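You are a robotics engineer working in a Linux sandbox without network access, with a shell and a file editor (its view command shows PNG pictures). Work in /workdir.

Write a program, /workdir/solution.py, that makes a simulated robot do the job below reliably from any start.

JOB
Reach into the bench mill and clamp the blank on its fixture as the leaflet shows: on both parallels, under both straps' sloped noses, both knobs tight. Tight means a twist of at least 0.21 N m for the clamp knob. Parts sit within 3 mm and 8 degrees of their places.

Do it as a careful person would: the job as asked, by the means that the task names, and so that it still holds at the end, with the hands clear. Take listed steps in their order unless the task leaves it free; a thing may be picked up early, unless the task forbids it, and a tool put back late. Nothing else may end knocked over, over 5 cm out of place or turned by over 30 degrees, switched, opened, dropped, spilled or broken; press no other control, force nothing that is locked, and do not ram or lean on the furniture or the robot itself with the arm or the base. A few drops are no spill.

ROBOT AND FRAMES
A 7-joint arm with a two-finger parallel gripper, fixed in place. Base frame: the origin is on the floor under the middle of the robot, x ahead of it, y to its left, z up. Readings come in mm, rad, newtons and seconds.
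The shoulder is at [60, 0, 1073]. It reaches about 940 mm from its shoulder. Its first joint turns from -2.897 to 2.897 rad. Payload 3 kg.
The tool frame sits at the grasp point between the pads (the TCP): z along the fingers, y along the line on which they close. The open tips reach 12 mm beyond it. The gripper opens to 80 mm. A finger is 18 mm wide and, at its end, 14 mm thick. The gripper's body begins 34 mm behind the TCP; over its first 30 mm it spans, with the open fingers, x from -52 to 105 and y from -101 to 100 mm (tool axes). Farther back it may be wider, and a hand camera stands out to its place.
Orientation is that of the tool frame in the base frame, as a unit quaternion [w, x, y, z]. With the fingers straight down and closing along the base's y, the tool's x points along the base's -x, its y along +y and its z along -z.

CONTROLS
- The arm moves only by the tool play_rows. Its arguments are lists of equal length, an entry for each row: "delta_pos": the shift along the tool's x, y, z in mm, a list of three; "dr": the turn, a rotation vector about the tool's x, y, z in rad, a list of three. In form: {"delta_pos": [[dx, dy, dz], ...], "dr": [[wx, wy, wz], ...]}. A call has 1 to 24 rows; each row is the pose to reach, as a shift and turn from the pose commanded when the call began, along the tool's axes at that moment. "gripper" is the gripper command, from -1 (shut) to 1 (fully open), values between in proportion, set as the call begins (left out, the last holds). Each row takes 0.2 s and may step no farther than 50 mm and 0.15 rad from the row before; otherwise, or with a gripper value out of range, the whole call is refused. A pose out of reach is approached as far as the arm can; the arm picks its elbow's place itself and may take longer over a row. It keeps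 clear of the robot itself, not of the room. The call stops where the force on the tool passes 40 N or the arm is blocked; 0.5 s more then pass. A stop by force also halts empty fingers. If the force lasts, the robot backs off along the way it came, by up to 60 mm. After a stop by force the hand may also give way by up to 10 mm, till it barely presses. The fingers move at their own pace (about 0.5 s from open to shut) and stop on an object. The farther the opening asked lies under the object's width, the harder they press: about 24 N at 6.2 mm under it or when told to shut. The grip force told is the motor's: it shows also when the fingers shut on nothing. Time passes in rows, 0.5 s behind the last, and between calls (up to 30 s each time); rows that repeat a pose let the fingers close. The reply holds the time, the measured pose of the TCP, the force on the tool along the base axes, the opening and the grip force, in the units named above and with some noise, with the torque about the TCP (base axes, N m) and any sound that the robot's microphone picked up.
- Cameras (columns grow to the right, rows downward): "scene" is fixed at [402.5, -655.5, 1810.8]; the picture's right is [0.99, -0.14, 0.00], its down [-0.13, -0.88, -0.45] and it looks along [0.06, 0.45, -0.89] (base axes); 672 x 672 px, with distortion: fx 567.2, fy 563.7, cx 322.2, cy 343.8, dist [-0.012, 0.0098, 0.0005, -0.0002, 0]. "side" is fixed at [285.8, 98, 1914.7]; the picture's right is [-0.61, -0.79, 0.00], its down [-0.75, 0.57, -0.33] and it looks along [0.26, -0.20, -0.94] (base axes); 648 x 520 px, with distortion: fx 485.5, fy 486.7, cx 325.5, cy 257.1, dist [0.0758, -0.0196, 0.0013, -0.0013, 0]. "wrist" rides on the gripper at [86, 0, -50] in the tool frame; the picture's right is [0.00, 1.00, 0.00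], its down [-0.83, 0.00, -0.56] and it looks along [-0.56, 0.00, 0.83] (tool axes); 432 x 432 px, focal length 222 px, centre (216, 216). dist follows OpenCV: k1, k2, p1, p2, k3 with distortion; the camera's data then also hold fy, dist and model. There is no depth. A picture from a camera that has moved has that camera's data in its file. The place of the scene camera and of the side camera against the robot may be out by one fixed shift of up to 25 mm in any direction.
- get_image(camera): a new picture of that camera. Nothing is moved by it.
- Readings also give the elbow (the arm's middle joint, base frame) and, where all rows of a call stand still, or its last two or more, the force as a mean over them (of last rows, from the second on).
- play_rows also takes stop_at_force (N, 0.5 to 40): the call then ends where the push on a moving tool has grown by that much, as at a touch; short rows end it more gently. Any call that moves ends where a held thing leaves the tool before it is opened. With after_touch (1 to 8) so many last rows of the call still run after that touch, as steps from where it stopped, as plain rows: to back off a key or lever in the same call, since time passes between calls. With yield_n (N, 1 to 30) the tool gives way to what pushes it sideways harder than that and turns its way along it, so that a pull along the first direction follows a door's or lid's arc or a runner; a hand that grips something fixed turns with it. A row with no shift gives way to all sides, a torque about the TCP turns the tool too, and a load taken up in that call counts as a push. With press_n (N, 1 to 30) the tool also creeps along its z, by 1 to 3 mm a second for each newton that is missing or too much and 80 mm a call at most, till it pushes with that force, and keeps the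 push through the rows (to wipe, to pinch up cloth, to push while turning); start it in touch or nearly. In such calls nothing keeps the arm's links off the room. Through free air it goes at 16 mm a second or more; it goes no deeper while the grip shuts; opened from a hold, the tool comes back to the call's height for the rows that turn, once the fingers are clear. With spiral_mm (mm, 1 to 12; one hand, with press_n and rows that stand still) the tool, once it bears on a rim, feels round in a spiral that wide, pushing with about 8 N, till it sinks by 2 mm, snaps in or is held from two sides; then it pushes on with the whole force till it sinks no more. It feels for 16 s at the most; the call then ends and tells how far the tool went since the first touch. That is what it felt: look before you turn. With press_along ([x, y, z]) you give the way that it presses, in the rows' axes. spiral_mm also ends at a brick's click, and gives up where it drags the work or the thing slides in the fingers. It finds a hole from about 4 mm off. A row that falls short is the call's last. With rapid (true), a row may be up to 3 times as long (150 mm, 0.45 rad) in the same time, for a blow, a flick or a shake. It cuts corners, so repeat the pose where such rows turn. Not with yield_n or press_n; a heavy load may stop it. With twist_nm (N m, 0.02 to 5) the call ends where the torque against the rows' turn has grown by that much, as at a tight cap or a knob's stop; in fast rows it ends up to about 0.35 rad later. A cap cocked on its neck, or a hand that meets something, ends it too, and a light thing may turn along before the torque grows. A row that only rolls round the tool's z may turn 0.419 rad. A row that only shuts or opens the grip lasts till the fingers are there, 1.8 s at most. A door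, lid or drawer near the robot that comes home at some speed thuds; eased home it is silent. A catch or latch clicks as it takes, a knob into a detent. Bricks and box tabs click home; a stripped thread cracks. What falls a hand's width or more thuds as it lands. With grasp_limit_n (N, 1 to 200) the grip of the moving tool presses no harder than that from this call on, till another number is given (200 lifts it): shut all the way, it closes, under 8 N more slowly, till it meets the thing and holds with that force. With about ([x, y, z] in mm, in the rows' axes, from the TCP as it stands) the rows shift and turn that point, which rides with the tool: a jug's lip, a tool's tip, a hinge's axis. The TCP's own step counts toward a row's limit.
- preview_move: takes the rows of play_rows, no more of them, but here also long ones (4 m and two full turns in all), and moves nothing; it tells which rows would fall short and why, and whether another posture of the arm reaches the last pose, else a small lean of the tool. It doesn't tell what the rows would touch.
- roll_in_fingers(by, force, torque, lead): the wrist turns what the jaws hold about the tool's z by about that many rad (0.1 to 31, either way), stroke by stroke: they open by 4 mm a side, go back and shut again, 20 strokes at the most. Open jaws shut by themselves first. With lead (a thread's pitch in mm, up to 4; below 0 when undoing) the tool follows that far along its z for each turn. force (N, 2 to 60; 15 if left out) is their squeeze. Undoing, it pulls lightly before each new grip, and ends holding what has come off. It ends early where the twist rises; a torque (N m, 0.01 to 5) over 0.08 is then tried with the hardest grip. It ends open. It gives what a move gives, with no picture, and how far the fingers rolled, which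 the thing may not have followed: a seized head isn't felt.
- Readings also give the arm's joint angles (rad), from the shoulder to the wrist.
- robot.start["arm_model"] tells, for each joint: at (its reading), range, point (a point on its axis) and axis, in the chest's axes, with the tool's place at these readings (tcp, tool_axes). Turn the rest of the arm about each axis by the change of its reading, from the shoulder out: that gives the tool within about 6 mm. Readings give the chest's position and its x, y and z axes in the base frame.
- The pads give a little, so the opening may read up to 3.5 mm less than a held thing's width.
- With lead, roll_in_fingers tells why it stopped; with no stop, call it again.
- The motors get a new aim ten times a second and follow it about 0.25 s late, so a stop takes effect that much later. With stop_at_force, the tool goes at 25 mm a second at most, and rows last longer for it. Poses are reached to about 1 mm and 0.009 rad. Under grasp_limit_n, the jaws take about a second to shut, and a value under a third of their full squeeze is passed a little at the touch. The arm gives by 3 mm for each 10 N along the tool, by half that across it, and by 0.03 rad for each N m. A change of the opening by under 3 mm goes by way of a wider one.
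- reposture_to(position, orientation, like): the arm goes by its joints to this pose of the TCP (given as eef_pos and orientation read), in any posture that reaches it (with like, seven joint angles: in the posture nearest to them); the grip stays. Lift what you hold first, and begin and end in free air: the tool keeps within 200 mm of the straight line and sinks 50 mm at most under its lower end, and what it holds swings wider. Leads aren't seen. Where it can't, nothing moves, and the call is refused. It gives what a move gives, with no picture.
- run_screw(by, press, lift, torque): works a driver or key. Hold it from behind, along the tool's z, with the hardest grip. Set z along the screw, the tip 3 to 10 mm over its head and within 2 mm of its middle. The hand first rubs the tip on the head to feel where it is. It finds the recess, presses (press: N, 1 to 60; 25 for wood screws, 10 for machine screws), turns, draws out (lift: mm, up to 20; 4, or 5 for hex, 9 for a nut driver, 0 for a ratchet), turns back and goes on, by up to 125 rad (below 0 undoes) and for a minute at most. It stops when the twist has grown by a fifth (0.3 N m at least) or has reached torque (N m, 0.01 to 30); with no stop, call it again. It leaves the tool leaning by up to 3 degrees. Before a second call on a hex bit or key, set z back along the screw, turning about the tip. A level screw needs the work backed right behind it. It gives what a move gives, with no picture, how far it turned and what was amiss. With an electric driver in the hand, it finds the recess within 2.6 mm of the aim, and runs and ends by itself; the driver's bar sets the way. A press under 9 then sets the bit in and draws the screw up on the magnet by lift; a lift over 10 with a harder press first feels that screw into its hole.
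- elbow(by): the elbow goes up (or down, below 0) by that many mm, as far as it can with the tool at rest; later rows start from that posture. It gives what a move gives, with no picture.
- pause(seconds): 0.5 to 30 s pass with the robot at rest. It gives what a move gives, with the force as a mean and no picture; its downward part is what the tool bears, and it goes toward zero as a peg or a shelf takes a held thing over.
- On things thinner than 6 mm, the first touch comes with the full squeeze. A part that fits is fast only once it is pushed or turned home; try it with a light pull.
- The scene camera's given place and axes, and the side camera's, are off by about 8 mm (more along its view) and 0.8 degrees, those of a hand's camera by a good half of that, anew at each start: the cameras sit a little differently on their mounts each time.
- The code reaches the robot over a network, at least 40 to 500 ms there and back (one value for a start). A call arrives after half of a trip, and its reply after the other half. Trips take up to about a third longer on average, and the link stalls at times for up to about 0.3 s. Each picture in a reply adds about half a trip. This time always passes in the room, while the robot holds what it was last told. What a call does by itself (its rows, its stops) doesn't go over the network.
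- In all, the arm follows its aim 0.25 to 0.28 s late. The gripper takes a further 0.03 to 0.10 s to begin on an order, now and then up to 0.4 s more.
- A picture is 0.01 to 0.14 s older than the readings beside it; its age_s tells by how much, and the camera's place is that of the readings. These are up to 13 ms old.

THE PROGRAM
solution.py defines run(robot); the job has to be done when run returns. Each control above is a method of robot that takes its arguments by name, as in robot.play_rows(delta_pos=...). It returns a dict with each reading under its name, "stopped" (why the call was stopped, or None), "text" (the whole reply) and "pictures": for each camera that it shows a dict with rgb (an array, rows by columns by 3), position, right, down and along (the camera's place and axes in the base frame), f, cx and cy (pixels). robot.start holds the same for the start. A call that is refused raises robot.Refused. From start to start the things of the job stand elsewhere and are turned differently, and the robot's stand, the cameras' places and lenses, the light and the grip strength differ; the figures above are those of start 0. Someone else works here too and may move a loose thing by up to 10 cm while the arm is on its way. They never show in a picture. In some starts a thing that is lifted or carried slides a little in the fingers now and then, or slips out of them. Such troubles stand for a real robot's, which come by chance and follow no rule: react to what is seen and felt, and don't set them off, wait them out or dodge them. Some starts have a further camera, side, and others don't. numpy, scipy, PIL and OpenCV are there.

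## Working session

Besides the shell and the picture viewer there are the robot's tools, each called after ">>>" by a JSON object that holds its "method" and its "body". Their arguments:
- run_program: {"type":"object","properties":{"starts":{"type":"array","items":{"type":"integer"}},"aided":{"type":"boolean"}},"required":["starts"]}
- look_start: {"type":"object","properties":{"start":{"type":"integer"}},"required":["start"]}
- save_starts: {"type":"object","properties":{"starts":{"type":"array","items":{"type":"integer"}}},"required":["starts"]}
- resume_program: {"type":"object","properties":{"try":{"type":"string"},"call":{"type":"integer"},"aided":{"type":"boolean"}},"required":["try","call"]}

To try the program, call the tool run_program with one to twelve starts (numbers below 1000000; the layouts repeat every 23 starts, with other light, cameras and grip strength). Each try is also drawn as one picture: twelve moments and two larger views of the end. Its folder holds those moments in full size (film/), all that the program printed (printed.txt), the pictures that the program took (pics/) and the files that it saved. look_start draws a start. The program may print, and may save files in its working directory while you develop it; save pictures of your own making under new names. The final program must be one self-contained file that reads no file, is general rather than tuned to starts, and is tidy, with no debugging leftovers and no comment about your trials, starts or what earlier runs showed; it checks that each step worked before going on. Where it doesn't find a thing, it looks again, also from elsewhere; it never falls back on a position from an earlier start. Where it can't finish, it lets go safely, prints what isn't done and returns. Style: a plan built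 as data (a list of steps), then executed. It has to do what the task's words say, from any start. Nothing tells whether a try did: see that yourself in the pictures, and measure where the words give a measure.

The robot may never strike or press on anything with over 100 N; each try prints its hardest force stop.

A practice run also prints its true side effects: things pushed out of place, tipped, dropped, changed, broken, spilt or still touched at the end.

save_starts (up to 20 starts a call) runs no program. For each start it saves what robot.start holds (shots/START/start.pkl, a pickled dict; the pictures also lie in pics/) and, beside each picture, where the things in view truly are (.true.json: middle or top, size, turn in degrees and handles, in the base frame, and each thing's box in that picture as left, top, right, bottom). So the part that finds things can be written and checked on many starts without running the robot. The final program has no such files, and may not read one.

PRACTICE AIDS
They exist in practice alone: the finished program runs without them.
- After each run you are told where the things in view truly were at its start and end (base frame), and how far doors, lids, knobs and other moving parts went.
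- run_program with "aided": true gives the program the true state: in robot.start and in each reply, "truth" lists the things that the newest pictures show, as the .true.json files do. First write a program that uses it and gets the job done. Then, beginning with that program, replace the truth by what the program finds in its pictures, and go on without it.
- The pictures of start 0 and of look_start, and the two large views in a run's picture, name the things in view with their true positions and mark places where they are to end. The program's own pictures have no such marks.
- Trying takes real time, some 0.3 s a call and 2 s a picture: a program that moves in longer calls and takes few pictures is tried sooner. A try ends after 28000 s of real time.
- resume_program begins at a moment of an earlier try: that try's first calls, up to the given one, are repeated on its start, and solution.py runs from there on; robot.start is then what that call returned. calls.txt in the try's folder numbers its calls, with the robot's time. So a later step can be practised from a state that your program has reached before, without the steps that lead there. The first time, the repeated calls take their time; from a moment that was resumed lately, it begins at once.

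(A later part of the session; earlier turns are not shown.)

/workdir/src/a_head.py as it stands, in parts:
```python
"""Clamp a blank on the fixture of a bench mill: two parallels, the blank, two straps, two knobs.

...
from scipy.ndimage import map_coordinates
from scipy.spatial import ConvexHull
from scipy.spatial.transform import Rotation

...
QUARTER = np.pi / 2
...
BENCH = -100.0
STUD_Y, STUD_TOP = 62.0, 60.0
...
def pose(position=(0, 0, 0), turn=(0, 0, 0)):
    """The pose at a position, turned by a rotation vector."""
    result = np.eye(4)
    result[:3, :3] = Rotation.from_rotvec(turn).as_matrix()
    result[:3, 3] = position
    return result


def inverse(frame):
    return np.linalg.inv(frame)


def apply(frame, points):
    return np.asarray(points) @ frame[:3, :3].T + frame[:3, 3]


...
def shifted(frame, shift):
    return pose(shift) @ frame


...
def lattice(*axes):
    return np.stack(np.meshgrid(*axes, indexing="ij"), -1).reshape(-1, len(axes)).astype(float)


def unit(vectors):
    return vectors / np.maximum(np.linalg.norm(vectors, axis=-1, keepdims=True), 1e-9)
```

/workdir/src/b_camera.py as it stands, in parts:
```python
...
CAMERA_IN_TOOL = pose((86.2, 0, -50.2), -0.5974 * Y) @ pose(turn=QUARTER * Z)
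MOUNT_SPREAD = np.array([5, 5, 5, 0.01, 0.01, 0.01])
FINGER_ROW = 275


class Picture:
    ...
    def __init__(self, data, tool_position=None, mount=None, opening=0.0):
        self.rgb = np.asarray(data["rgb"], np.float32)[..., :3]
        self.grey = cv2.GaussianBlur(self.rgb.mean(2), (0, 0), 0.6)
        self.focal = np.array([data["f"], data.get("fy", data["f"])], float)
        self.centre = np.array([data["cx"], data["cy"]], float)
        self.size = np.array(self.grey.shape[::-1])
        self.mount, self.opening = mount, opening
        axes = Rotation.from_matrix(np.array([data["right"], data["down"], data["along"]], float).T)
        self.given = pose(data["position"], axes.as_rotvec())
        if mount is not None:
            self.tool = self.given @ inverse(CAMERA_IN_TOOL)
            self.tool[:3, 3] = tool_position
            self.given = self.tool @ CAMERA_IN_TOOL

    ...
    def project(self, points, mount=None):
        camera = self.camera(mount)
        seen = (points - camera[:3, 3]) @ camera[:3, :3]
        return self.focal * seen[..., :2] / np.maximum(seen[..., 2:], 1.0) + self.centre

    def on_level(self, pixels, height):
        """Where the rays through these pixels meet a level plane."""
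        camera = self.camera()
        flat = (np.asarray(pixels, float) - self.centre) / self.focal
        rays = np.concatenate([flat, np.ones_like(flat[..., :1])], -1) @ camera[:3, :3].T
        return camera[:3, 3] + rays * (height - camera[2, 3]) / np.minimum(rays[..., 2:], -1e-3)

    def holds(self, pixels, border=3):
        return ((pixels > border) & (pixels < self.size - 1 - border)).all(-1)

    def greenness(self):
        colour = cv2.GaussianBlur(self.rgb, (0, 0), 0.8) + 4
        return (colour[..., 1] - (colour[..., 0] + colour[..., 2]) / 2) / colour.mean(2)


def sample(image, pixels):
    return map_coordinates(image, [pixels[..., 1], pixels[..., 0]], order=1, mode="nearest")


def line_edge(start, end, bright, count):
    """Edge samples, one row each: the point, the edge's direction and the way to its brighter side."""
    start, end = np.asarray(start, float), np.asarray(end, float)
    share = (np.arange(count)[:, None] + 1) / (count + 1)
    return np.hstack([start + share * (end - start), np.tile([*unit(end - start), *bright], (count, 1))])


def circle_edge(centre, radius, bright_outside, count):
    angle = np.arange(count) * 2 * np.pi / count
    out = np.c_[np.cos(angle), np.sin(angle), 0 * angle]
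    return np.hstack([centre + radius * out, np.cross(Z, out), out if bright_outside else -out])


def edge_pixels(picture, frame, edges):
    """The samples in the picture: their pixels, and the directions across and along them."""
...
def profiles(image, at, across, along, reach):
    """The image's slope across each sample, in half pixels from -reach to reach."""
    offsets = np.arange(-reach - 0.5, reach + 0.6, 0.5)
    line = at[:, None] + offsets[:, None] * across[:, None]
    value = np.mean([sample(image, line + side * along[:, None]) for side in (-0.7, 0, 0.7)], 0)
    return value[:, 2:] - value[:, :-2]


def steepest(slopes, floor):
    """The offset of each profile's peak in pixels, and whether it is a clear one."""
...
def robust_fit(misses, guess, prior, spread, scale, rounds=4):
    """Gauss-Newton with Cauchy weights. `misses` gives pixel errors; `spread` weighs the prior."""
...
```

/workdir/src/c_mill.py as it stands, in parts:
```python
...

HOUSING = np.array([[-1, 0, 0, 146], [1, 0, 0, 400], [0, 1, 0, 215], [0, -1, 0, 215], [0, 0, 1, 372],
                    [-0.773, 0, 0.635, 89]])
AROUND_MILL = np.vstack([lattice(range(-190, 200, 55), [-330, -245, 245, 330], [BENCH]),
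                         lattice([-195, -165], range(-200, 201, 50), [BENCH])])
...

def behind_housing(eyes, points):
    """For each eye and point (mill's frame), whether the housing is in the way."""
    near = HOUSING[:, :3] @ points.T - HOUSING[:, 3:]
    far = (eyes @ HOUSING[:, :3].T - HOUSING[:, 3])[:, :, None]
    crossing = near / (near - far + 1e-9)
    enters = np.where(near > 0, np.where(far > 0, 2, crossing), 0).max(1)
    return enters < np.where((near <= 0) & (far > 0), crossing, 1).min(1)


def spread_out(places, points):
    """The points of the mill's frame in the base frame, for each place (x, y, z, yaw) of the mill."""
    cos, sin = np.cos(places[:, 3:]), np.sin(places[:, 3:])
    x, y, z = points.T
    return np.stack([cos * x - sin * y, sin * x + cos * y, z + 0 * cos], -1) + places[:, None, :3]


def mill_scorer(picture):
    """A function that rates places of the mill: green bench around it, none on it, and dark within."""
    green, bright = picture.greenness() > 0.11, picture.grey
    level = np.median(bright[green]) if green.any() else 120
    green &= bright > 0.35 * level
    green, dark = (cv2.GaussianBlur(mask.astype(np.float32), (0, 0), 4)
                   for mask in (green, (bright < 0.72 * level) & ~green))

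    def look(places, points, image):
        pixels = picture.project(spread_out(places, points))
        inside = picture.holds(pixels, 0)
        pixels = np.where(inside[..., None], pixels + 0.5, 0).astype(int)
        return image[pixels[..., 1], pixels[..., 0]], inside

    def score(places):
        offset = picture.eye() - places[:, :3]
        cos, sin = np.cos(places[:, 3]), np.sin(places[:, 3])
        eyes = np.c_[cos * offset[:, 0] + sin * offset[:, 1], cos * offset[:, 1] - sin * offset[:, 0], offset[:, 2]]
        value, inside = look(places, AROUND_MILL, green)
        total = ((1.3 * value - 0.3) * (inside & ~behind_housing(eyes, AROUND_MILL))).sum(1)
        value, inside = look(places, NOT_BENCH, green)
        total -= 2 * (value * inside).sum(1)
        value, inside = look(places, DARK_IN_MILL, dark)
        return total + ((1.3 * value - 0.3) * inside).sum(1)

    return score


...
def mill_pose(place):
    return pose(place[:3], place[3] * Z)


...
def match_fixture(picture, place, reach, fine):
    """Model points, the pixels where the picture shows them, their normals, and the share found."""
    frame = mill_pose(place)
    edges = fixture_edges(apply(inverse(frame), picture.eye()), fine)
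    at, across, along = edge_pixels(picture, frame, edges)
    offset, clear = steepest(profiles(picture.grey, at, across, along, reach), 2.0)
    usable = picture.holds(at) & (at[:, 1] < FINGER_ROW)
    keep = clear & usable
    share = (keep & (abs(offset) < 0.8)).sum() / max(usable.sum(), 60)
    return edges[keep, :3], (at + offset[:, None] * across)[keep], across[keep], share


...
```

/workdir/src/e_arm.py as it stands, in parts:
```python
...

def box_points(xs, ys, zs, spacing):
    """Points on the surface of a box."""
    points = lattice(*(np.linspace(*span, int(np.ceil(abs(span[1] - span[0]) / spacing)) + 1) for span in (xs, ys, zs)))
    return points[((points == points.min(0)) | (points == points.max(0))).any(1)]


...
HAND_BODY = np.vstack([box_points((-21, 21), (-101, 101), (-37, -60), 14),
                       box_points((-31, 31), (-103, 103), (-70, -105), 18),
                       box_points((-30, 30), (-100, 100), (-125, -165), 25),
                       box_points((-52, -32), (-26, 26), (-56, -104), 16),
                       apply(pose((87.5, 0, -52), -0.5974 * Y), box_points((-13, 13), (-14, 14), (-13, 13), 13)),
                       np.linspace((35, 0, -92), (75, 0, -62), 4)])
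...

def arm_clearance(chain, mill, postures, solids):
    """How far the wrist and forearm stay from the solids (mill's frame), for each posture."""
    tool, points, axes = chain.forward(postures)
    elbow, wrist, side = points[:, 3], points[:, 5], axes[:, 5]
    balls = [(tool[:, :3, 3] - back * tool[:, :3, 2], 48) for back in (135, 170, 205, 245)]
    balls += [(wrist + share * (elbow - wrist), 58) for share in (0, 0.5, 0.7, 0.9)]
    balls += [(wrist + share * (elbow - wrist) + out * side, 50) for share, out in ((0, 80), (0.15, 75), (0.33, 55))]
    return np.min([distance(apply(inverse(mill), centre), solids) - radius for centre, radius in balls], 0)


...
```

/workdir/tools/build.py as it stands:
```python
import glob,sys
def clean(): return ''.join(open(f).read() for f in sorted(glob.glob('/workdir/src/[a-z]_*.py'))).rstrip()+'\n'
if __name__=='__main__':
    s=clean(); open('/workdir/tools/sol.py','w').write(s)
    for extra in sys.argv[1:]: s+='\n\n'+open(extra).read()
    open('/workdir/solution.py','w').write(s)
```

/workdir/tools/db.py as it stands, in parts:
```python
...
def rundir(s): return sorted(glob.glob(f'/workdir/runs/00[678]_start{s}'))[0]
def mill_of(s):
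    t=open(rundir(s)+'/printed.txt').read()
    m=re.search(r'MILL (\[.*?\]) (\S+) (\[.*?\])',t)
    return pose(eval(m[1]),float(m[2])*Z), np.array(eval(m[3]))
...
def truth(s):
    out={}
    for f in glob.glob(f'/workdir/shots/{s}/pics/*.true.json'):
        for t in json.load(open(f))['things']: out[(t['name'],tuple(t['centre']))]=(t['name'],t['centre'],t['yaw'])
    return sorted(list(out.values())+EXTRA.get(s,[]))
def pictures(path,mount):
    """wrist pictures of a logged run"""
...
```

View /workdir/runs/010_start3/film.png

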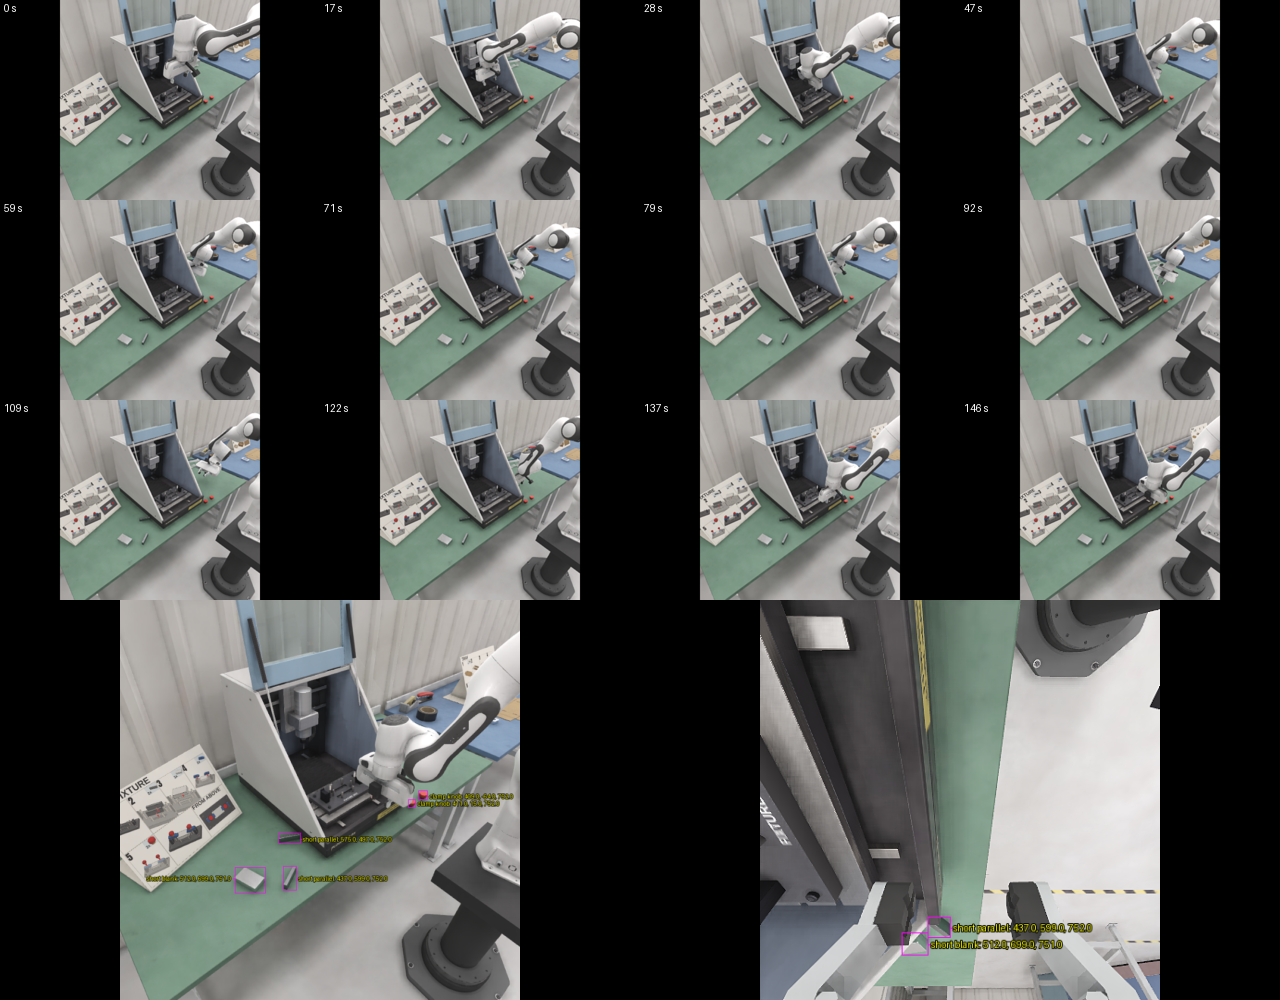

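```bash
cd /workdir
python3 - <<'E'
p='src/a_head.py'; s=open(p).read()
s=s.replace("from scipy.spatial import ConvexHull\n","from scipy.spatial import ConvexHull\n")
s+='''def direction(angle):
    return np.array([np.cos(angle), np.sin(angle), 0])


def box_points(xs, ys, zs, spacing):
    """Points on the surface of a box."""
    points = lattice(*(np.linspace(*span, int(np.ceil(abs(span[1] - span[0]) / spacing)) + 1) for span in (xs, ys, zs)))
    return points[((points == points.min(0)) | (points == points.max(0))).any(1)]


def extruded(outline, ys):
    return np.array([(x, y, z) for x, z in outline for y in ys], float)


def turned(outline, count=24):
    """The corners of a round body with this outline of radii and heights."""
    angles = np.arange(count) * 2 * np.pi / count
    return np.array([radius * direction(angle) + height * Z for radius, height in outline for angle in angles])


def solid(points):
    """A convex solid as its planes."""
    return np.unique(ConvexHull(points).equations.round(6), axis=0)


def box(xs, ys, zs):
    return solid(lattice(xs, ys, zs))


def both_sides(points):
    return [solid(np.multiply(points, (1, side, 1))) for side in (1, -1)]


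def distance(points, solids):
    """A lower bound of each point's distance from the nearest solid; below 0 inside."""
    flat = np.reshape(points, (-1, 3)).T
    gaps = [(planes[:, :3] @ flat + planes[:, 3:]).max(0) for planes in solids]
    return np.min(gaps, 0).reshape(np.shape(points)[:-1])


def behind(eyes, points, planes):
    """For each eye and point, whether the solid is in the way."""
    near = planes[:, :3] @ points.T + planes[:, 3:]
    far = (eyes @ planes[:, :3].T + planes[:, 3])[:, :, None]
    crossing = near / (near - far + 1e-9)
    enters = np.where(near > 0, np.where(far > 0, 2, crossing), 0).max(1)
    return enters < np.where((near <= 0) & (far > 0), crossing, 1).min(1)


def hidden(eye, points, solids):
    return np.any([behind(eye[None], points, planes)[0] for planes in solids], 0)


'''
open(p,'w').write(s)
p='src/c_mill.py'; s=open(p).read()
a=s.index('HOUSING = '); b=s.index('AROUND_MILL')
s=s[:a]+'HOUSING = solid(extruded([(-150, -90), (-150, -20), (-134, -20), (190, 372), (400, 372), (400, -90)], (-210, 210)))\n'+s[b:]
a=s.index('def behind_housing'); b=s.index('def spread_out'); s=s[:a]+s[b:]
s=s.replace('behind_housing(eyes, AROUND_MILL)','behind(eyes, AROUND_MILL, HOUSING)').replace('picture.greenness() > 0.11','picture.greenness > 0.11')
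s+='''LEAFLET_WIDTH, LEAFLET_SLOPE = 440.0, np.array([138, 0, 266])
LEAFLET_BODY = extruded([(-8, 0), (132, 272), (270, 0)], (-10, LEAFLET_WIDTH + 10))


def find_leaflet(picture, mill):
    """The leaflet's stand as a solid in the mill's frame, or None if the picture doesn't show it."""
    rim = [(0, y, 0) for y in range(10, 400, 25)] + [share * LEAFLET_SLOPE for share in (0.05, 0.1, 0.15, 0.2, 0.25)]
    inward = np.array([0.03 * LEAFLET_SLOPE] * 16 + [8 * Y] * 5)
    places = lattice(range(120, 300, 6), range(220, 400, 6), [BENCH], np.radians(range(0, 46, 2)))
    green = cv2.GaussianBlur((picture.greenness > 0.11).astype(np.float32), (0, 0), 1.5)
    inside, outside = (sample(green, picture.project(apply(mill, spread_out(places, rim + side * inward))))
                       for side in (1, -1))
    scores = (outside - inside).mean(1)
    return solid(apply(mill_pose(places[scores.argmax()]), LEAFLET_BODY)) if scores.max() > 0.5 else None


'''
open(p,'w').write(s)
p='src/b_camera.py'; s=open(p).read()
a=s.index('    def greenness(self):'); b=s.index('def sample(')
s=s[:a]+'''    def behind_fingers(self, points):
        if self.mount is None:
            return np.zeros(len(points), bool)
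        local = inverse(self.tool)
        return hidden(apply(local, self.eye()), apply(local, points), both_sides(FINGER_OUTLINE + self.opening / 2 * Y))


'''+s[b:]
s=s.replace('''        self.focal = np''','''        colour = cv2.GaussianBlur(self.rgb, (0, 0), 0.8) + 4
        red, green, blue = np.moveaxis(colour / colour.mean(2, keepdims=True), 2, 0)
        self.greenness = green - (red + blue) / 2
        self.likeness = {"red": np.clip((red - green - 0.3) / 0.5, 0, 1), "blue": np.clip((blue - green - 0.1) / 0.2, 0, 1)}
        self.likeness["steel"] = np.clip((0.16 - self.greenness) / 0.11, 0, 1) * (1 - sum(self.likeness.values())).clip(0)
        self.focal = np''')
s=s.replace("FINGER_ROW = 275\n","FINGER_ROW = 275\nFINGER_OUTLINE = np.vstack([lattice((-10, 10), (0.3, 15), (-10, 13)), lattice((-12, 12), (6, 30), [-40])])\n")
open(p,'w').write(s)
p='src/e_arm.py'; s=open(p).read()
a=s.index('def box_points'); b=s.index('def arm_clearance')
s=s[:a]+'''HAND_BODY = np.vstack([box_points((-21, 21), (-101, 101), (-36, -36), 7),
                       box_points((-23, 23), (-102, 102), (-46, -58), 16),
                       box_points((-31, 31), (-103, 103), (-70, -105), 25),
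                       box_points((-30, 30), (-100, 100), (-125, -165), 40),
                       box_points((-52, -32), (-26, 26), (-46, -104), 13),
                       apply(CAMERA_IN_TOOL, box_points((-14, 14), (-12, 12), (-24, -6), 7)),
                       np.linspace((35, 0, -85), (78, 0, -58), 6)])
FINGER = np.vstack([box_points((-9, 9), (0, 14), (-8, 12), 5), box_points((-10, 10), (7, 26), (-36, -20), 8)])
BENCH_TOP = box((-220, 600), (-1000, 1000), (BENCH - 30, BENCH))
MILL_BODY = [box((-150, 400), (-210, 210), (BENCH, -50)),
             box((-150, -134), (-210, 210), (BENCH, -20)),
             box((180, 400), (-200, 200), (-60, 372)),
             solid(extruded([(185, 372), (240, 810), (400, 810), (400, 372)], (-213, 213))),
             *both_sides(extruded([(-135, -60), (-135, -20), (190, 372), (400, 372), (400, -60)], (194, 210))),
             *both_sides(extruded([(103, 240), (123, 240), (195, 565), (220, 565)], (175, 195)))]
FIXTURE_BODY = [box((-80, 80), (-150, 150), (-60, -16)),
                box((-55, 55), (-115, 115), (-20, 0)),
                *both_sides(lattice((-4, 4), (STUD_Y - 4, STUD_Y + 4), (0, STUD_TOP))),
                *both_sides(lattice((-17, 17), (78, 95), (0, 47))),
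                *both_sides(lattice((-4, 4), (41, 49), (0, 28))),
                *both_sides(lattice((25, 33), (24, 32), (0, 28))),
                *both_sides(lattice((-33, -25), (24, 32), (0, 28)))]
BACK_OF_BENCH = box((320, 600), (-1000, -210), (BENCH, 100))
ROOM_FOR_LEAFLET = solid(apply(mill_pose([185, 230, BENCH, 0.45]), LEAFLET_BODY * (1, 1.3, 1)))


def hand_points(opening):
    finger = FINGER + opening / 2 * Y
    return np.vstack([HAND_BODY, finger, finger * (1, -1, 1)])


'''+s[b:]
open(p,'w').write(s)
E
cat > src/d_parts.py <<'E'
# ------------------------------------------------------------------------------------------ the parts

def hull_edges(points):
    """A convex body's edge samples, once for each face, with its normal and its neighbour's appended."""
    hull, found = ConvexHull(points), []
    for triangle, own, neighbours in zip(hull.simplices, hull.equations[:, :3], hull.neighbors):
        for corner, other in enumerate(hull.equations[neighbours, :3]):
            if own @ other < 0.9999:
                start, end = points[np.delete(triangle, corner)]
                count = max(int(np.linalg.norm(end - start) / 2.5) - 1, 1)
                edge = line_edge(start, end, unit(own @ other * own - other), count)
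                found.append(np.hstack([edge, np.tile([*own, *other], (count, 1))]))
    return np.vstack(found)


class Kind:
    """A kind of part: x along it, z up as it is used, the origin in its middle.

    `pieces` are convex bodies, the main one first. `rests` are the turns in which it can lie, the
    one in which it is used first. `twins` are the turns about z that change nothing.
    """

    def __init__(self, name, colour, pieces, rests, twins, hole=0.0):
        self.name, self.colour, self.pieces = name, colour, pieces
        self.corners, self.solids = np.vstack(pieces), [solid(piece) for piece in pieces]
        self.half = abs(self.corners).max(0)
        self.twins = [pose(turn=angle * Z) for angle in np.arange(twins) * 2 * np.pi / twins]
        self.rests = [shifted(rest, -apply(rest, self.corners)[:, 2].min() * Z) for rest in (pose(turn=turn) for turn in rests)]
        self.edges = hull_edges(pieces[0])
        self.outer = len(self.edges)
        for up in (Z, -Z) if hole else ():
            self.edges = np.vstack([self.edges, np.hstack([circle_edge(up * self.half, hole, True, 16), np.tile([*up, 0, 0, 0], (16, 1))])])
        self.points = np.unique(np.vstack([self.corners, self.edges[::3, :3]]).round(1), axis=0)

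    def seen_edges(self, frame, eye, outline):
        """The edge samples that face the eye; if `outline`, only those around the telling colour."""
        edges = self.edges[:self.outer if outline else None]
        sight = unit(apply(inverse(frame), eye) - edges[:, :3])
        own, other = (sight * edges[:, 9:12]).sum(1), (sight * edges[:, 12:]).sum(1)
        if outline and self.colour == "steel":
            return edges[edges[:, 9:12] @ frame[2, :3] > 0.7]
        crease = ((edges[:, 9:12] * edges[:, 12:]).sum(1) < 0.9) & (own > other) & (not outline)
        return edges[(own > 0) & ((other <= 0) | crease)]


PARALLEL = Kind("parallel", "steel", [lattice((-38, 38), (-6, 6), (-12, 12))], [0 * X, QUARTER * X], 2)
BLANK = Kind("blank", "steel", [lattice((-40, 40), (-24, 24), (-11, 11))], [0 * X, QUARTER * X], 2)
STRAP = Kind("strap", "blue", [extruded([(-30.5, -7), (30.5, -7), (30.5, -1), (15.6, 7), (-30.5, 7)], (-12, 12))],
             [0 * X, QUARTER * X, -QUARTER * X, np.pi * X], 1, hole=5.2)
KNOB = Kind("knob", "red", [turned([(15.7, -1.5), (15.9, 10.3), (15, 12.5)]), turned([(9.1, -12.5), (9.1, -1.5)], 12)],
            [0 * X, QUARTER * Y, np.pi * Y], 24)
KINDS = [PARALLEL, BLANK, STRAP, KNOB]


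@dataclass(eq=False)
class Part:
    """A part and its pose in the mill's frame."""
    kind: Kind
    frame: np.ndarray
    score: float = 0.0

    @property
    def centre(self):
        return self.frame[:3, 3]

    @property
    def upright(self):
        return self.frame[2, 2] > 0.95

    def solid(self):
        return solid(apply(self.frame, self.kind.corners))


def contrast(picture, at, across, along, reach):
    """The change of colour across each sample, whichever way it goes."""
    return np.linalg.norm([profiles(picture.rgb[..., channel], at, across, along, reach) for channel in range(3)], axis=0)


def match_part(picture, kind, frame, reach, outline):
    """Model points, the pixels where the picture shows them, their normals, and the share found."""
    edges = kind.seen_edges(frame, picture.eye(), outline)
    at, across, along = edge_pixels(picture, frame, edges)
    usable = picture.holds(at) & ~picture.behind_fingers(apply(frame, edges[:, :3]))
    if outline:
        offset, clear = steepest(profiles(picture.likeness[kind.colour], at, across, along, reach), 0.15)
    else:
        offset, clear = steepest(contrast(picture, at, across, along, reach), 7.0)
    keep = usable & clear
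    share = (keep & (abs(offset) < 0.75)).sum() / max(usable.sum(), 0.5 * len(edges), 1)
    return edges[keep, :3], (at + offset[:, None] * across)[keep], across[keep], share


ON_A_LEVEL = np.array([8, 8, 0.01, 1e-4, 1e-4, 0.2])


def fit_part(pictures, kind, frame, axes, freedom, stages):
    """Fit a part's pose to its edges. `freedom` is how far it may shift along and turn about `axes`.

    Gives the pose and the share of the edges that were found.
    """
    pivot = axes.copy()
    pivot[:3, 3] = frame[:3, 3]
    local, values = inverse(pivot) @ frame, np.zeros(6)

    def moved(trial):
        return pivot @ pose(trial[:3], trial[3:]) @ local

    def misses(trial):
        return np.concatenate([((picture.project(apply(moved(trial), points)) - pixels) * across).sum(1)
                               for picture, (points, pixels, across, _) in zip(pictures, found)])

    for reach, outline in stages:
        found = [match_part(picture, kind, moved(values), reach, outline) for picture in pictures]
        values = robust_fit(misses, values, 0, freedom, 0.25 * reach, 3)
    return moved(values), np.mean([match_part(picture, kind, moved(values), 1.5, False)[3] for picture in pictures])


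def shadow_of(picture, kind, frame):
    """The polygon in which the picture should show the part's telling colour."""
    corners = apply(frame, kind.pieces[0])
    if kind.colour == "steel":
        corners = corners[corners[:, 2] > frame[2, 3]]
    return cv2.convexHull(picture.project(corners).astype(np.float32))[:, 0]


def filled(polygon, shape):
    mask = np.zeros(shape, np.uint8)
    return cv2.fillConvexPoly(mask, np.round(16 * polygon).astype(np.int32), 1, cv2.LINE_8, 4)


def best_cover(picture, evidence, blob, kind, rest, level):
    """The pose at which a part lying on the level covers most of the evidence near a blob."""
    rows, columns = np.nonzero(blob)
    height, middle = level[2, 3] + rest[2, 3], np.array([columns.mean(), rows.mean()])
    centre = picture.on_level(middle, height)
    period = 2 * np.pi if kind is KNOB and abs(rest[2, 2]) < 0.5 else 0.1 if kind is KNOB else np.pi
    frames = [pose(centre - rest[2, 3] * Z, yaw * Z) @ rest for yaw in np.arange(0, period, np.pi / 30)]
    polygons = [shadow_of(picture, kind, frame) - middle for frame in frames]
    radius = min(int(max(abs(polygon).max() for polygon in polygons)) + 2, 150)
    padded = np.pad(evidence, radius)[rows.min():rows.max() + 2 * radius + 1, columns.min():columns.max() + 2 * radius + 1]
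    covers = [cv2.minMaxLoc(cv2.matchTemplate(padded, filled(polygon + radius, (2 * radius + 1,) * 2).astype(np.float32), cv2.TM_CCORR))
              for polygon in polygons]
    best = int(np.argmax([cover[1] for cover in covers]))
    found = picture.on_level(np.add(covers[best][3], (columns.min(), rows.min())), height)
    return covers[best][1], shifted(frames[best], found - centre)


def explain_blob(picture, evidence, blob, kinds, level):
    """The kind and pose that explain a blob best, and a score of up to 1."""
    guesses = [(*best_cover(picture, evidence, blob, kind, rest, level), kind, index)
               for kind in kinds for index, rest in enumerate(kind.rests)]
    most, results = max(guess[0] for guess in guesses), []
    for cover, rough, kind, index in guesses:
        for flip in ((0, np.pi) if kind is STRAP else (0,)) if cover >= 0.6 * most else ():
            start = pose(rough[:3, 3], flip * Z) @ shifted(rough, -rough[:3, 3])
            frame, share = fit_part([picture], kind, start, np.eye(4), ON_A_LEVEL, ((5, True), (3, True), (2, False), (1.5, False)))
            inside = filled(shadow_of(picture, kind, frame), evidence.shape)
            rim = cv2.dilate(inside, np.ones((9, 9))) > cv2.dilate(inside, np.ones((3, 3)))
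            fill = evidence[inside > 0].sum() / max(inside.sum(), 1) - evidence[rim].clip(0).sum() / max(rim.sum(), 1)
            results.append(((share + fill) / 2 - 0.04 * (index > 0), kind, frame))
    return max(results, key=lambda result: result[0], default=(0, None, None))


def find_parts(picture, mill, solids, kinds=KINDS, height=BENCH, region=None):
    """The parts that the picture shows lying on a level, within a region (a solid in the mill's frame)."""
    level, found = shifted(mill, height * Z), []
    pixels = lattice(*(range(0, size, 2) for size in picture.size[::-1]))[:, ::-1]
    ground = picture.on_level(pixels, level[2, 3])
    local, eye = apply(inverse(mill), ground), apply(inverse(mill), picture.eye())
    near = distance(local, [BENCH_TOP if region is None else region]) < 1
    for colour in {kind.colour for kind in kinds}:
        open_view = ~picture.behind_fingers(ground)
        if colour == "steel":
            open_view &= near & (distance(local, [BENCH_TOP]) < 1) & ~hidden(eye, local, solids)
        else:
            raised = apply(inverse(mill), picture.on_level(pixels, level[2, 3] + 12))
            open_view &= (distance(raised - 12 * Z, [BENCH_TOP if region is None else region]) < 15) & ~hidden(eye, raised, solids)
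        known = cv2.erode(cv2.resize(open_view.reshape(picture.size[::-1] // 2).astype(np.uint8), picture.size), np.ones((3, 3)))
        evidence = (2 * picture.likeness[colour] - 1).astype(np.float32) * known
        for _ in range(8):
            solid_colour = cv2.morphologyEx((evidence > 0).astype(np.uint8), cv2.MORPH_OPEN, np.ones((3, 3)))
            count, labels, stats, _ = cv2.connectedComponentsWithStats(solid_colour)
            if count < 2 or stats[1:, cv2.CC_STAT_AREA].max() < 40:
                break
            blob = labels == 1 + stats[1:, cv2.CC_STAT_AREA].argmax()
            score, kind, frame = explain_blob(picture, evidence, blob, [kind for kind in kinds if kind.colour == colour], level)
            if score > 0.45:
                found.append(Part(kind, inverse(mill) @ frame, score))
                blob = cv2.dilate(filled(cv2.convexHull(picture.project(apply(frame, kind.corners)).astype(np.float32))[:, 0], blob.shape), np.ones((3, 3))) > 0
            evidence[blob] = 0
    return found


E
python3 tools/build.py; cd tools; cat > t_det.py <<'E'
from db import *
import time
from mont import mont
NAME={'short blank':BLANK,'short parallel':PARALLEL,'clamp strap':STRAP,'clamp knob':KNOB}
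def draw_part(im,p,M,part,k=2,col=(0,255,255)):
    F=M@part.frame; e=part.kind.seen_edges(F,p.eye(),False)
    for q in p.project(apply(F,e[:,:3])): cv2.circle(im,tuple(np.round(((q+.5)*k-.5)*16).astype(int)),10,col,-1,cv2.LINE_AA,4)
def one(s):
    M,m=mill_of(s); P=pictures(rundir(s),m); T=truth(s); t=time.time()
    leaf=find_leaflet(P[-2],M); out=f'{s} leaf {leaf is not None} '; seen=set(); allp=[]
    for p in (P[0],P[-2],P[-1]):
        parts=find_parts(p,M,[HOUSING,BACK_OF_BENCH,leaf if leaf is not None else ROOM_FOR_LEAFLET]); allp+=parts
        for q in parts:
            c=apply(M,q.centre); i=int(np.argmin([np.linalg.norm(c-t_[1]) for t_ in T])); d=np.linalg.norm((c-T[i][1])[:2]); F=M@q.frame
            dy=(np.degrees(np.arctan2(F[1,0],F[0,0]))-T[i][2]+180)%360-180
            if q.kind is KNOB: dy=0
            elif q.kind is not STRAP: dy=(dy+90)%180-90
            ok=d<4 and NAME[T[i][0]] is q.kind and q.upright and abs(dy)<5
            if ok: seen.add(i)
            out+=f'{q.kind.name[0]}{q.score:.2f}' + (f'({d:.1f}) ' if ok else f'[BAD {q.centre.round()} up {q.frame[2,2]:.0f} d{d:.0f} dy{dy:.0f}] ')
        out+='| '
    return out+f'MISSED {[(T[i][0],apply(inverse(M),T[i][1]).round()) for i in range(7) if i not in seen]} {time.time()-t:.1f}s',leaf
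if __name__=='__main__':
    from multiprocessing import Pool
    R=Pool(2).map(one,range(23))
    for r in R: print(r[0])
    pickle.dump([r[1] for r in R],open('leaflets.pkl','wb'))
E
export OMP_NUM_THREADS=1 OPENBLAS_NUM_THREADS=1; python3 t_det.py
```

```text
Traceback (most recent call last):
  File "/workdir/tools/t_det.py", line 1, in <module>
    from db import *
  File "/workdir/tools/db.py", line 3, in <module>
    import sol
  File "/workdir/tools/sol.py", line 758, in <module>
    LOOSE_PARTS = solid(corners((-260, 600), (-1000, 1000), (BENCH - 30, BENCH + 12)))
                        ^^^^^^^
NameError: name 'corners' is not defined
```

```bash
cd /workdir; sed -i 's/solid(corners((-260, 600), (-1000, 1000), (BENCH - 30, BENCH + 12)))/box((-260, 600), (-1000, 1000), (BENCH - 30, BENCH + 12))/' src/f_cell.py; python3 tools/build.py; cd tools; export OMP_NUM_THREADS=1 OPENBLAS_NUM_THREADS=1; python3 t_det.py
```

```text
0 leaf True s0.80[BAD [-163. -338.  -93.] up 1 d3 dy-180] | b0.97(1.0) b0.48[BAD [470. 238. -89.] up 1 d472 dy-84] p0.79(0.7) p0.83(1.1) | k0.75(1.1) k0.71(2.3) p0.59[BAD [ 234. -791.  -88.] up 1 d438 dy-7] s0.80(0.9) s0.82[BAD [  16. -267.  -93.] up 1 d1 dy180] | MISSED [('clamp strap', array([  16., -266.,  -94.]))] 6.6s
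1 leaf True b0.91(0.8) p0.72(0.7) | b0.97(0.2) p0.75(1.1) p0.87(0.6) | k0.76[BAD [ 129. -308.  -87.] up -1 d10 dy0] k0.73[BAD [ 120. -422.  -87.] up -1 d10 dy0] p0.49[BAD [ 212. -804.  -94.] up -0 d397 dy-27] s0.88[BAD [ -48. -318.  -93.] up 1 d1 dy-180] s0.84[BAD [  34. -253.  -93.] up 1 d0 dy-180] | MISSED [('clamp knob', array([ 110., -420.,  -90.])), ('clamp knob', array([ 119., -309.,  -90.])), ('clamp strap', array([ -48., -317.,  -95.])), ('clamp strap', array([  35., -253.,  -95.]))] 5.7s
2 leaf True k0.78(0.7) b0.81(0.7) p0.77(0.6) s0.74[BAD [-113. -327.  -93.] up 1 d0 dy-180] | b0.86(0.4) p0.65(0.8) p0.82(0.4) | k0.81[BAD [-146. -259.  -87.] up -1 d3 dy0] k0.80[BAD [ -37. -483.  -87.] up -1 d6 dy0] p0.51[BAD [ 205. -805.  -94.] up 0 d409 dy26] p0.45[BAD [ 281. -805.  -94.] up 0 d459 dy27] s0.80[BAD [-114. -328.  -93.] up 1 d1 dy-180] s0.78[BAD [  12. -260.  -93.] up 1 d1 dy-180] | MISSED [('clamp knob', array([ -41., -478.,  -88.])), ('clamp strap', array([-113., -327.,  -93.])), ('clamp strap', array([  13., -259.,  -93.]))] 5.2s
3 leaf True k0.73(0.3) k0.77[BAD [-160. -322.  -87.] up -1 d8 dy0] p0.82(0.6) | b0.94(0.4) p0.77(0.4) b0.48[BAD [514. 222. -89.] up 1 d510 dy21] p0.79(1.2) | k0.79(0.2) k0.66[BAD [-160. -312.  -88.] up -1 d2 dy0] s0.72[BAD [ -52. -296.  -93.] up 1 d1 dy180] s0.76[BAD [  98. -277.  -93.] up 1 d1 dy180] | MISSED [('clamp knob', array([-161., -314.,  -89.])), ('clamp strap', array([ -52., -295.,  -94.])), ('clamp strap', array([  99., -276.,  -94.]))] 5.5s
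4 leaf True k0.72(1.3) b0.72(2.1) p0.77(1.3) s0.47[BAD [  48. -372.  -93.] up 1 d2 dy-177] | b0.82(0.3) p0.81(1.7) p0.76(1.1) | k0.78(1.0) k0.66(0.5) p0.51[BAD [ 232. -804.  -94.] up 0 d436 dy-79] s0.69[BAD [-138. -443.  -93.] up 1 d1 dy-179] s0.69[BAD [  44. -374.  -93.] up 1 d2 dy180] | MISSED [('clamp strap', array([-138., -442.,  -93.])), ('clamp strap', array([  46., -373.,  -93.]))] 7.5s
5 leaf True b0.88(0.6) p0.84(0.1) s0.66[BAD [ -91. -308.  -93.] up 1 d1 dy-179] s0.66[BAD [  18. -386.  -93.] up 1 d1 dy-179] | p0.83(1.3) p0.79(0.7) | k0.71[BAD [ -42. -460.  -87.] up -1 d6 dy0] k0.74[BAD [ 139. -324.  -87.] up -1 d11 dy0] p0.55[BAD [ 237. -791.  -88.] up 1 d439 dy69] s0.66[BAD [ -91. -310.  -93.] up 1 d1 dy-180] s0.78(3.2) | MISSED [('clamp knob', array([ -47., -456.,  -87.])), ('clamp knob', array([ 128., -326.,  -87.])), ('clamp strap', array([ -92., -309.,  -92.]))] 5.6s
6 leaf True p0.76(1.7) s0.79[BAD [-135. -328.  -93.] up 1 d3 dy-180] | b0.92(0.6) p0.67(0.8) p0.76(1.0) | k0.83(0.9) k0.73(1.3) p0.51[BAD [ 217. -803.  -94.] up 0 d388 dy68] s0.71[BAD [-137. -329.  -93.] up 1 d1 dy-179] s0.65[BAD [ 126. -238.  -93.] up 1 d1 dy180] | MISSED [('clamp strap', array([-137., -328.,  -93.])), ('clamp strap', array([ 127., -239.,  -93.]))] 6.1s
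7 leaf True k0.76[BAD [-106. -330.  -87.] up -1 d8 dy0] p0.60[BAD [ 26. 466. -88.] up 1 d41 dy83] s0.75[BAD [-175. -102.  -93.] up 1 d1 dy-180] s0.61[BAD [ -23. -374.  -93.] up -1 d3 dy-179] | b0.88(0.3) p0.90(1.1) p0.77(0.9) | k0.75(0.3) k0.76[BAD [  68. -256.  -87.] up -1 d10 dy0] s0.71[BAD [ -23. -377.  -93.] up 1 d1 dy-180] s0.74[BAD [-174.  -98.  -93.] up 1 d5 dy1] | MISSED [('clamp knob', array([  59., -260.,  -88.])), ('clamp strap', array([-175., -103.,  -93.])), ('clamp strap', array([ -22., -376.,  -93.]))] 5.3s
8 leaf True k0.66[BAD [-187. -199.  -87.] up -1 d4 dy0] k0.71[BAD [ -51. -326.  -87.] up -1 d8 dy0] b0.54(1.5) p0.91(0.6) s0.51[BAD [  58. -426.  -93.] up 1 d2 dy-178] | b0.94(1.0) p0.53[BAD [-152.   95.  -88.] up 1 d11 dy22] p0.78(0.9) | k0.78(0.2) k0.83[BAD [ -50. -317.  -87.] up -1 d5 dy0] s0.66[BAD [ -52. -242.  -93.] up 1 d1 dy-180] s0.65[BAD [  57. -428.  -93.] up 1 d1 dy-179] | MISSED [('clamp knob', array([ -55., -319.,  -89.])), ('clamp strap', array([  58., -428.,  -94.])), ('clamp strap', array([ -51., -242.,  -94.]))] 6.0s
9 leaf True k0.80(0.1) k0.72(0.3) p0.59(1.2) p0.76[BAD [ 17. 441. -88.] up 1 d19 dy-2] s0.80[BAD [-164.   38.  -93.] up 1 d1 dy-180] | b0.96(0.1) p0.86(0.2) p0.77(0.5) | k0.83(0.2) k0.79[BAD [ -65. -366.  -87.] up -1 d4 dy0] p0.49[BAD [ 212. -804.  -94.] up 0 d521 dy85] s0.80[BAD [  -4. -331.  -93.] up 1 d1 dy-180] | MISSED [('clamp strap', array([-165.,   38.,  -94.])), ('clamp strap', array([  -4., -330.,  -94.]))] 3.5s
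10 leaf True k0.79(0.1) b0.50[BAD [  1. 408. -89.] up 1 d22 dy-89] p0.58[BAD [ 285. -617.  -94.] up -0 d253 dy82] s0.55[BAD [ 112. -430.  -93.] up 1 d1 dy179] | b0.96(0.4) p0.59(0.6) p0.87(1.0) p0.58[BAD [531. 189. -94.] up 0 d564 dy-69] | k0.79[BAD [-165. -413.  -88.] up -1 d2 dy0] k0.82[BAD [ -73. -292.  -87.] up -1 d4 dy0] s0.71[BAD [  -2. -331.  -93.] up 1 d0 dy180] s0.55[BAD [ 112. -431.  -93.] up 1 d1 dy180] | MISSED [('clamp knob', array([-166., -411.,  -88.])), ('clamp strap', array([  -2., -331.,  -93.])), ('clamp strap', array([ 113., -431.,  -93.]))] 4.5s
11 leaf True b0.59(0.9) p0.85(1.0) s0.73[BAD [-158. -254.  -93.] up 1 d2 dy180] s0.48[BAD [ -53. -428.  -93.] up -1 d8 dy-151] | b0.93(0.8) p0.85(0.6) p0.76(0.7) | k0.79[BAD [ -31. -283.  -87.] up -1 d6 dy0] k0.78(0.6) p0.55[BAD [ 239. -789.  -88.] up 1 d469 dy-55] s0.84[BAD [-158. -255.  -93.] up 1 d1 dy179] s0.80[BAD [ -61. -428.  -93.] up 1 d0 dy-179] | MISSED [('clamp knob', array([ -36., -286.,  -88.])), ('clamp strap', array([ -61., -428.,  -93.])), ('clamp strap', array([-159., -255.,  -93.]))] 5.0s
12 leaf True b0.49[BAD [ 283. -607.  -89.] up 1 d337 dy-19] s0.67[BAD [-181. -169.  -93.] up 1 d1 dy-180] s0.65[BAD [-123. -261.  -93.] up 1 d1 dy-180] | b0.97(0.7) p0.81(0.1) p0.76(0.3) | k0.77(1.0) k0.73[BAD [ 105. -327.  -87.] up -1 d9 dy0] p0.48[BAD [ 193. -803.  -94.] up -0 d485 dy70] p0.52[BAD [ 271. -803.  -94.] up 0 d506 dy70] s0.77[BAD [-181. -170.  -93.] up 1 d1 dy-179] s0.77[BAD [-124. -262.  -93.] up 1 d1 dy179] | MISSED [('clamp knob', array([  96., -327.,  -88.])), ('clamp strap', array([-181., -170.,  -93.])), ('clamp strap', array([-124., -261.,  -93.]))] 4.9s
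13 leaf True k0.68[BAD [ -68. -331.  -87.] up -1 d9 dy0] b0.89(1.9) p0.70(3.0) | b0.84(0.9) b0.47[BAD [199. 799. -89.] up 1 d460 dy18] p0.85(0.8) p0.87(0.7) b0.48[BAD [486. 214. -89.] up 1 d522 dy65] | k0.76[BAD [ -67. -321.  -87.] up -1 d4 dy0] k0.68[BAD [  96. -221.  -87.] up -1 d10 dy0] s0.82[BAD [-113. -407.  -93.] up 1 d1 dy-179] s0.47[BAD [ 288. -844.  -93.] up 1 d427 dy173] s0.81[BAD [  34. -500.  -93.] up 1 d0 dy180] | MISSED [('clamp knob', array([ -71., -323.,  -88.])), ('clamp knob', array([  87., -226.,  -87.])), ('clamp strap', array([-114., -406.,  -93.])), ('clamp strap', array([  34., -500.,  -93.]))] 5.1s
14 leaf True b0.56(0.3) p0.69(1.3) s0.79[BAD [-149. -310.  -93.] up 1 d1 dy-180] | b0.86(0.9) p0.70(0.4) p0.78(1.9) | k0.81(0.8) k0.79[BAD [ 129. -251.  -87.] up -1 d11 dy0] p0.54[BAD [ 195. -802.  -94.] up -0 d475 dy7] p0.51[BAD [ 271. -803.  -94.] up -0 d504 dy7] s0.91[BAD [-149. -312.  -93.] up -1 d0 dy-180] s0.81[BAD [ -77. -255.  -93.] up 1 d0 dy180] | MISSED [('clamp knob', array([ 119., -254.,  -88.])), ('clamp strap', array([-149., -311.,  -93.])), ('clamp strap', array([ -77., -255.,  -93.]))] 5.6s
15 leaf True k0.68[BAD [  24. -420.  -87.] up -1 d11 dy0] b0.84[BAD [-40. 403. -89.] up 1 d24 dy90] s0.72[BAD [-163. -274.  -93.] up 1 d0 dy180] | b0.90(0.6) p0.88(1.0) p0.73(2.4) | k0.89(0.8) k0.79[BAD [  25. -412.  -87.] up -1 d6 dy0] s0.79[BAD [-163. -274.  -93.] up 1 d1 dy180] s0.75[BAD [  13. -303.  -93.] up 1 d2 dy-180] | MISSED [('clamp knob', array([  19., -410.,  -89.])), ('clamp strap', array([-163., -274.,  -94.])), ('clamp strap', array([  14., -302.,  -94.]))] 4.9s
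16 leaf True p0.75(0.5) p0.50[BAD [-82. 396. -94.] up -0 d26 dy-89] s0.68[BAD [-153. -271.  -93.] up 1 d1 dy-179] | b0.97(0.3) p0.82(1.6) p0.76(1.2) b0.52[BAD [488. 220. -89.] up 1 d520 dy1] | k0.79[BAD [  49. -368.  -87.] up -1 d8 dy0] k0.77[BAD [ 212. -239.  -87.] up -1 d14 dy0] s0.77[BAD [-153. -273.  -93.] up 1 d1 dy180] s0.69[BAD [   2. -268.  -93.] up 1 d1 dy-179] | MISSED [('clamp knob', array([  41., -368.,  -87.])), ('clamp knob', array([ 199., -243.,  -87.])), ('clamp strap', array([-153., -272.,  -92.])), ('clamp strap', array([   4., -267.,  -92.]))] 6.9s
17 leaf True k0.56[BAD [ 135. -431.  -87.] up -1 d14 dy0] p0.49(0.7) s0.48[BAD [ -81. -292.  -93.] up 1 d0 dy180] | b0.97(0.2) p0.95(1.2) p0.86(0.7) b0.52[BAD [489. 212. -89.] up 1 d491 dy-50] b0.46[BAD [143. 803. -89.] up 1 d473 dy62] | k0.73[BAD [-129. -422.  -87.] up -1 d4 dy0] k0.67[BAD [ 136. -422.  -88.] up -1 d10 dy0] p0.52[BAD [ 185. -805.  -94.] up 0 d373 dy32] p0.53[BAD [ 266. -805.  -94.] up 0 d410 dy-13] s0.82(1.5) s0.81(3.4) | MISSED [('clamp knob', array([-132., -419.,  -89.])), ('clamp knob', array([ 126., -420.,  -89.]))] 6.1s
18 leaf True k0.81(2.3) b0.91(0.9) p0.78(1.5) | b0.97(0.6) p0.71(0.8) p0.88(0.7) | k0.82(0.4) k0.81(1.0) p0.55[BAD [ 207. -804.  -94.] up -0 d356 dy-50] s0.81[BAD [   6. -510.  -93.] up 1 d0 dy180] s0.73[BAD [ 160. -301.  -93.] up 1 d1 dy-180] | MISSED [('clamp strap', array([   6., -510.,  -94.])), ('clamp strap', array([ 159., -300.,  -94.]))] 5.4s
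19 leaf True k0.59[BAD [-176. -218.  -87.] up -1 d6 dy0] b0.89(1.9) b0.47[BAD [ 278. -605.  -89.] up 1 d312 dy-53] s0.77[BAD [-141. -293.  -93.] up 1 d1 dy180] | b0.86(0.9) p0.69(1.2) p0.85(0.8) b0.50[BAD [489. 212. -89.] up 1 d528 dy-81] | k0.75(0.8) k0.72[BAD [ 190. -307.  -87.] up -1 d11 dy0] p0.55[BAD [ 207. -804.  -94.] up -0 d495 dy25] p0.49[BAD [ 279. -804.  -94.] up -0 d504 dy25] p0.53[BAD [ 254. -690.  -88.] up 1 d387 dy-25] s0.83[BAD [-143. -294.  -93.] up 1 d1 dy180] s0.79[BAD [ -12. -333.  -93.] up 1 d1 dy-179] | MISSED [('clamp knob', array([ 179., -310.,  -88.])), ('clamp strap', array([-142., -293.,  -93.])), ('clamp strap', array([ -12., -333.,  -93.]))] 5.9s
20 leaf True k0.76[BAD [  75. -474.  -87.] up -1 d14 dy0] p0.78(0.8) p0.69(1.2) p0.51[BAD [ 274. -599.  -88.] up 1 d248 dy-49] | b0.83(0.3) p0.74(0.2) b0.46[BAD [486. 212. -89.] up 1 d607 dy-3] | k0.87(0.5) k0.80[BAD [  76. -466.  -87.] up -1 d10 dy0] s0.71[BAD [  -4. -315.  -93.] up 1 d1 dy-180] s0.72[BAD [  78. -368.  -93.] up 1 d1 dy180] | MISSED [('clamp knob', array([  67., -462.,  -89.])), ('clamp strap', array([  -5., -315.,  -94.])), ('clamp strap', array([  78., -367.,  -94.]))] 4.9s
21 leaf True p0.89(0.7) p0.47[BAD [-113.  270.  -88.] up 1 d17 dy1] p0.87(1.2) s0.78[BAD [-149. -290.  -93.] up 1 d0 dy-180] s0.50[BAD [ -60. -398.  -93.] up 1 d1 dy-180] | b0.87(0.8) p0.69(0.4) p0.90(0.3) | k0.82(0.5) k0.75[BAD [ 170. -302.  -87.] up -1 d12 dy0] p0.56[BAD [ 194. -804.  -94.] up -0 d478 dy15] p0.59[BAD [ 272. -804.  -94.] up -0 d513 dy-23] s0.81[BAD [-150. -290.  -93.] up 1 d0 dy-180] s0.81[BAD [ -60. -398.  -93.] up 1 d0 dy180] | MISSED [('clamp knob', array([ 158., -304.,  -89.])), ('clamp strap', array([ -60., -398.,  -94.])), ('clamp strap', array([-149., -290.,  -94.]))] 5.3s
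22 leaf True k0.74[BAD [-179. -183.  -88.] up -1 d5 dy0] p0.68(1.2) p0.88(0.6) | b0.96(0.4) p0.82(0.5) p0.80(0.7) b0.48[BAD [488. 228. -89.] up 1 d565 dy3] | k0.80(0.7) k0.78(1.6) p0.52[BAD [ 209. -803.  -94.] up 0 d486 dy-16] s0.82[BAD [-143. -467.  -93.] up 1 d1 dy-180] s0.73[BAD [  93. -268.  -93.] up 1 d1 dy-179] | MISSED [('clamp strap', array([-143., -468.,  -94.])), ('clamp strap', array([  93., -267.,  -94.]))] 5.5s
```

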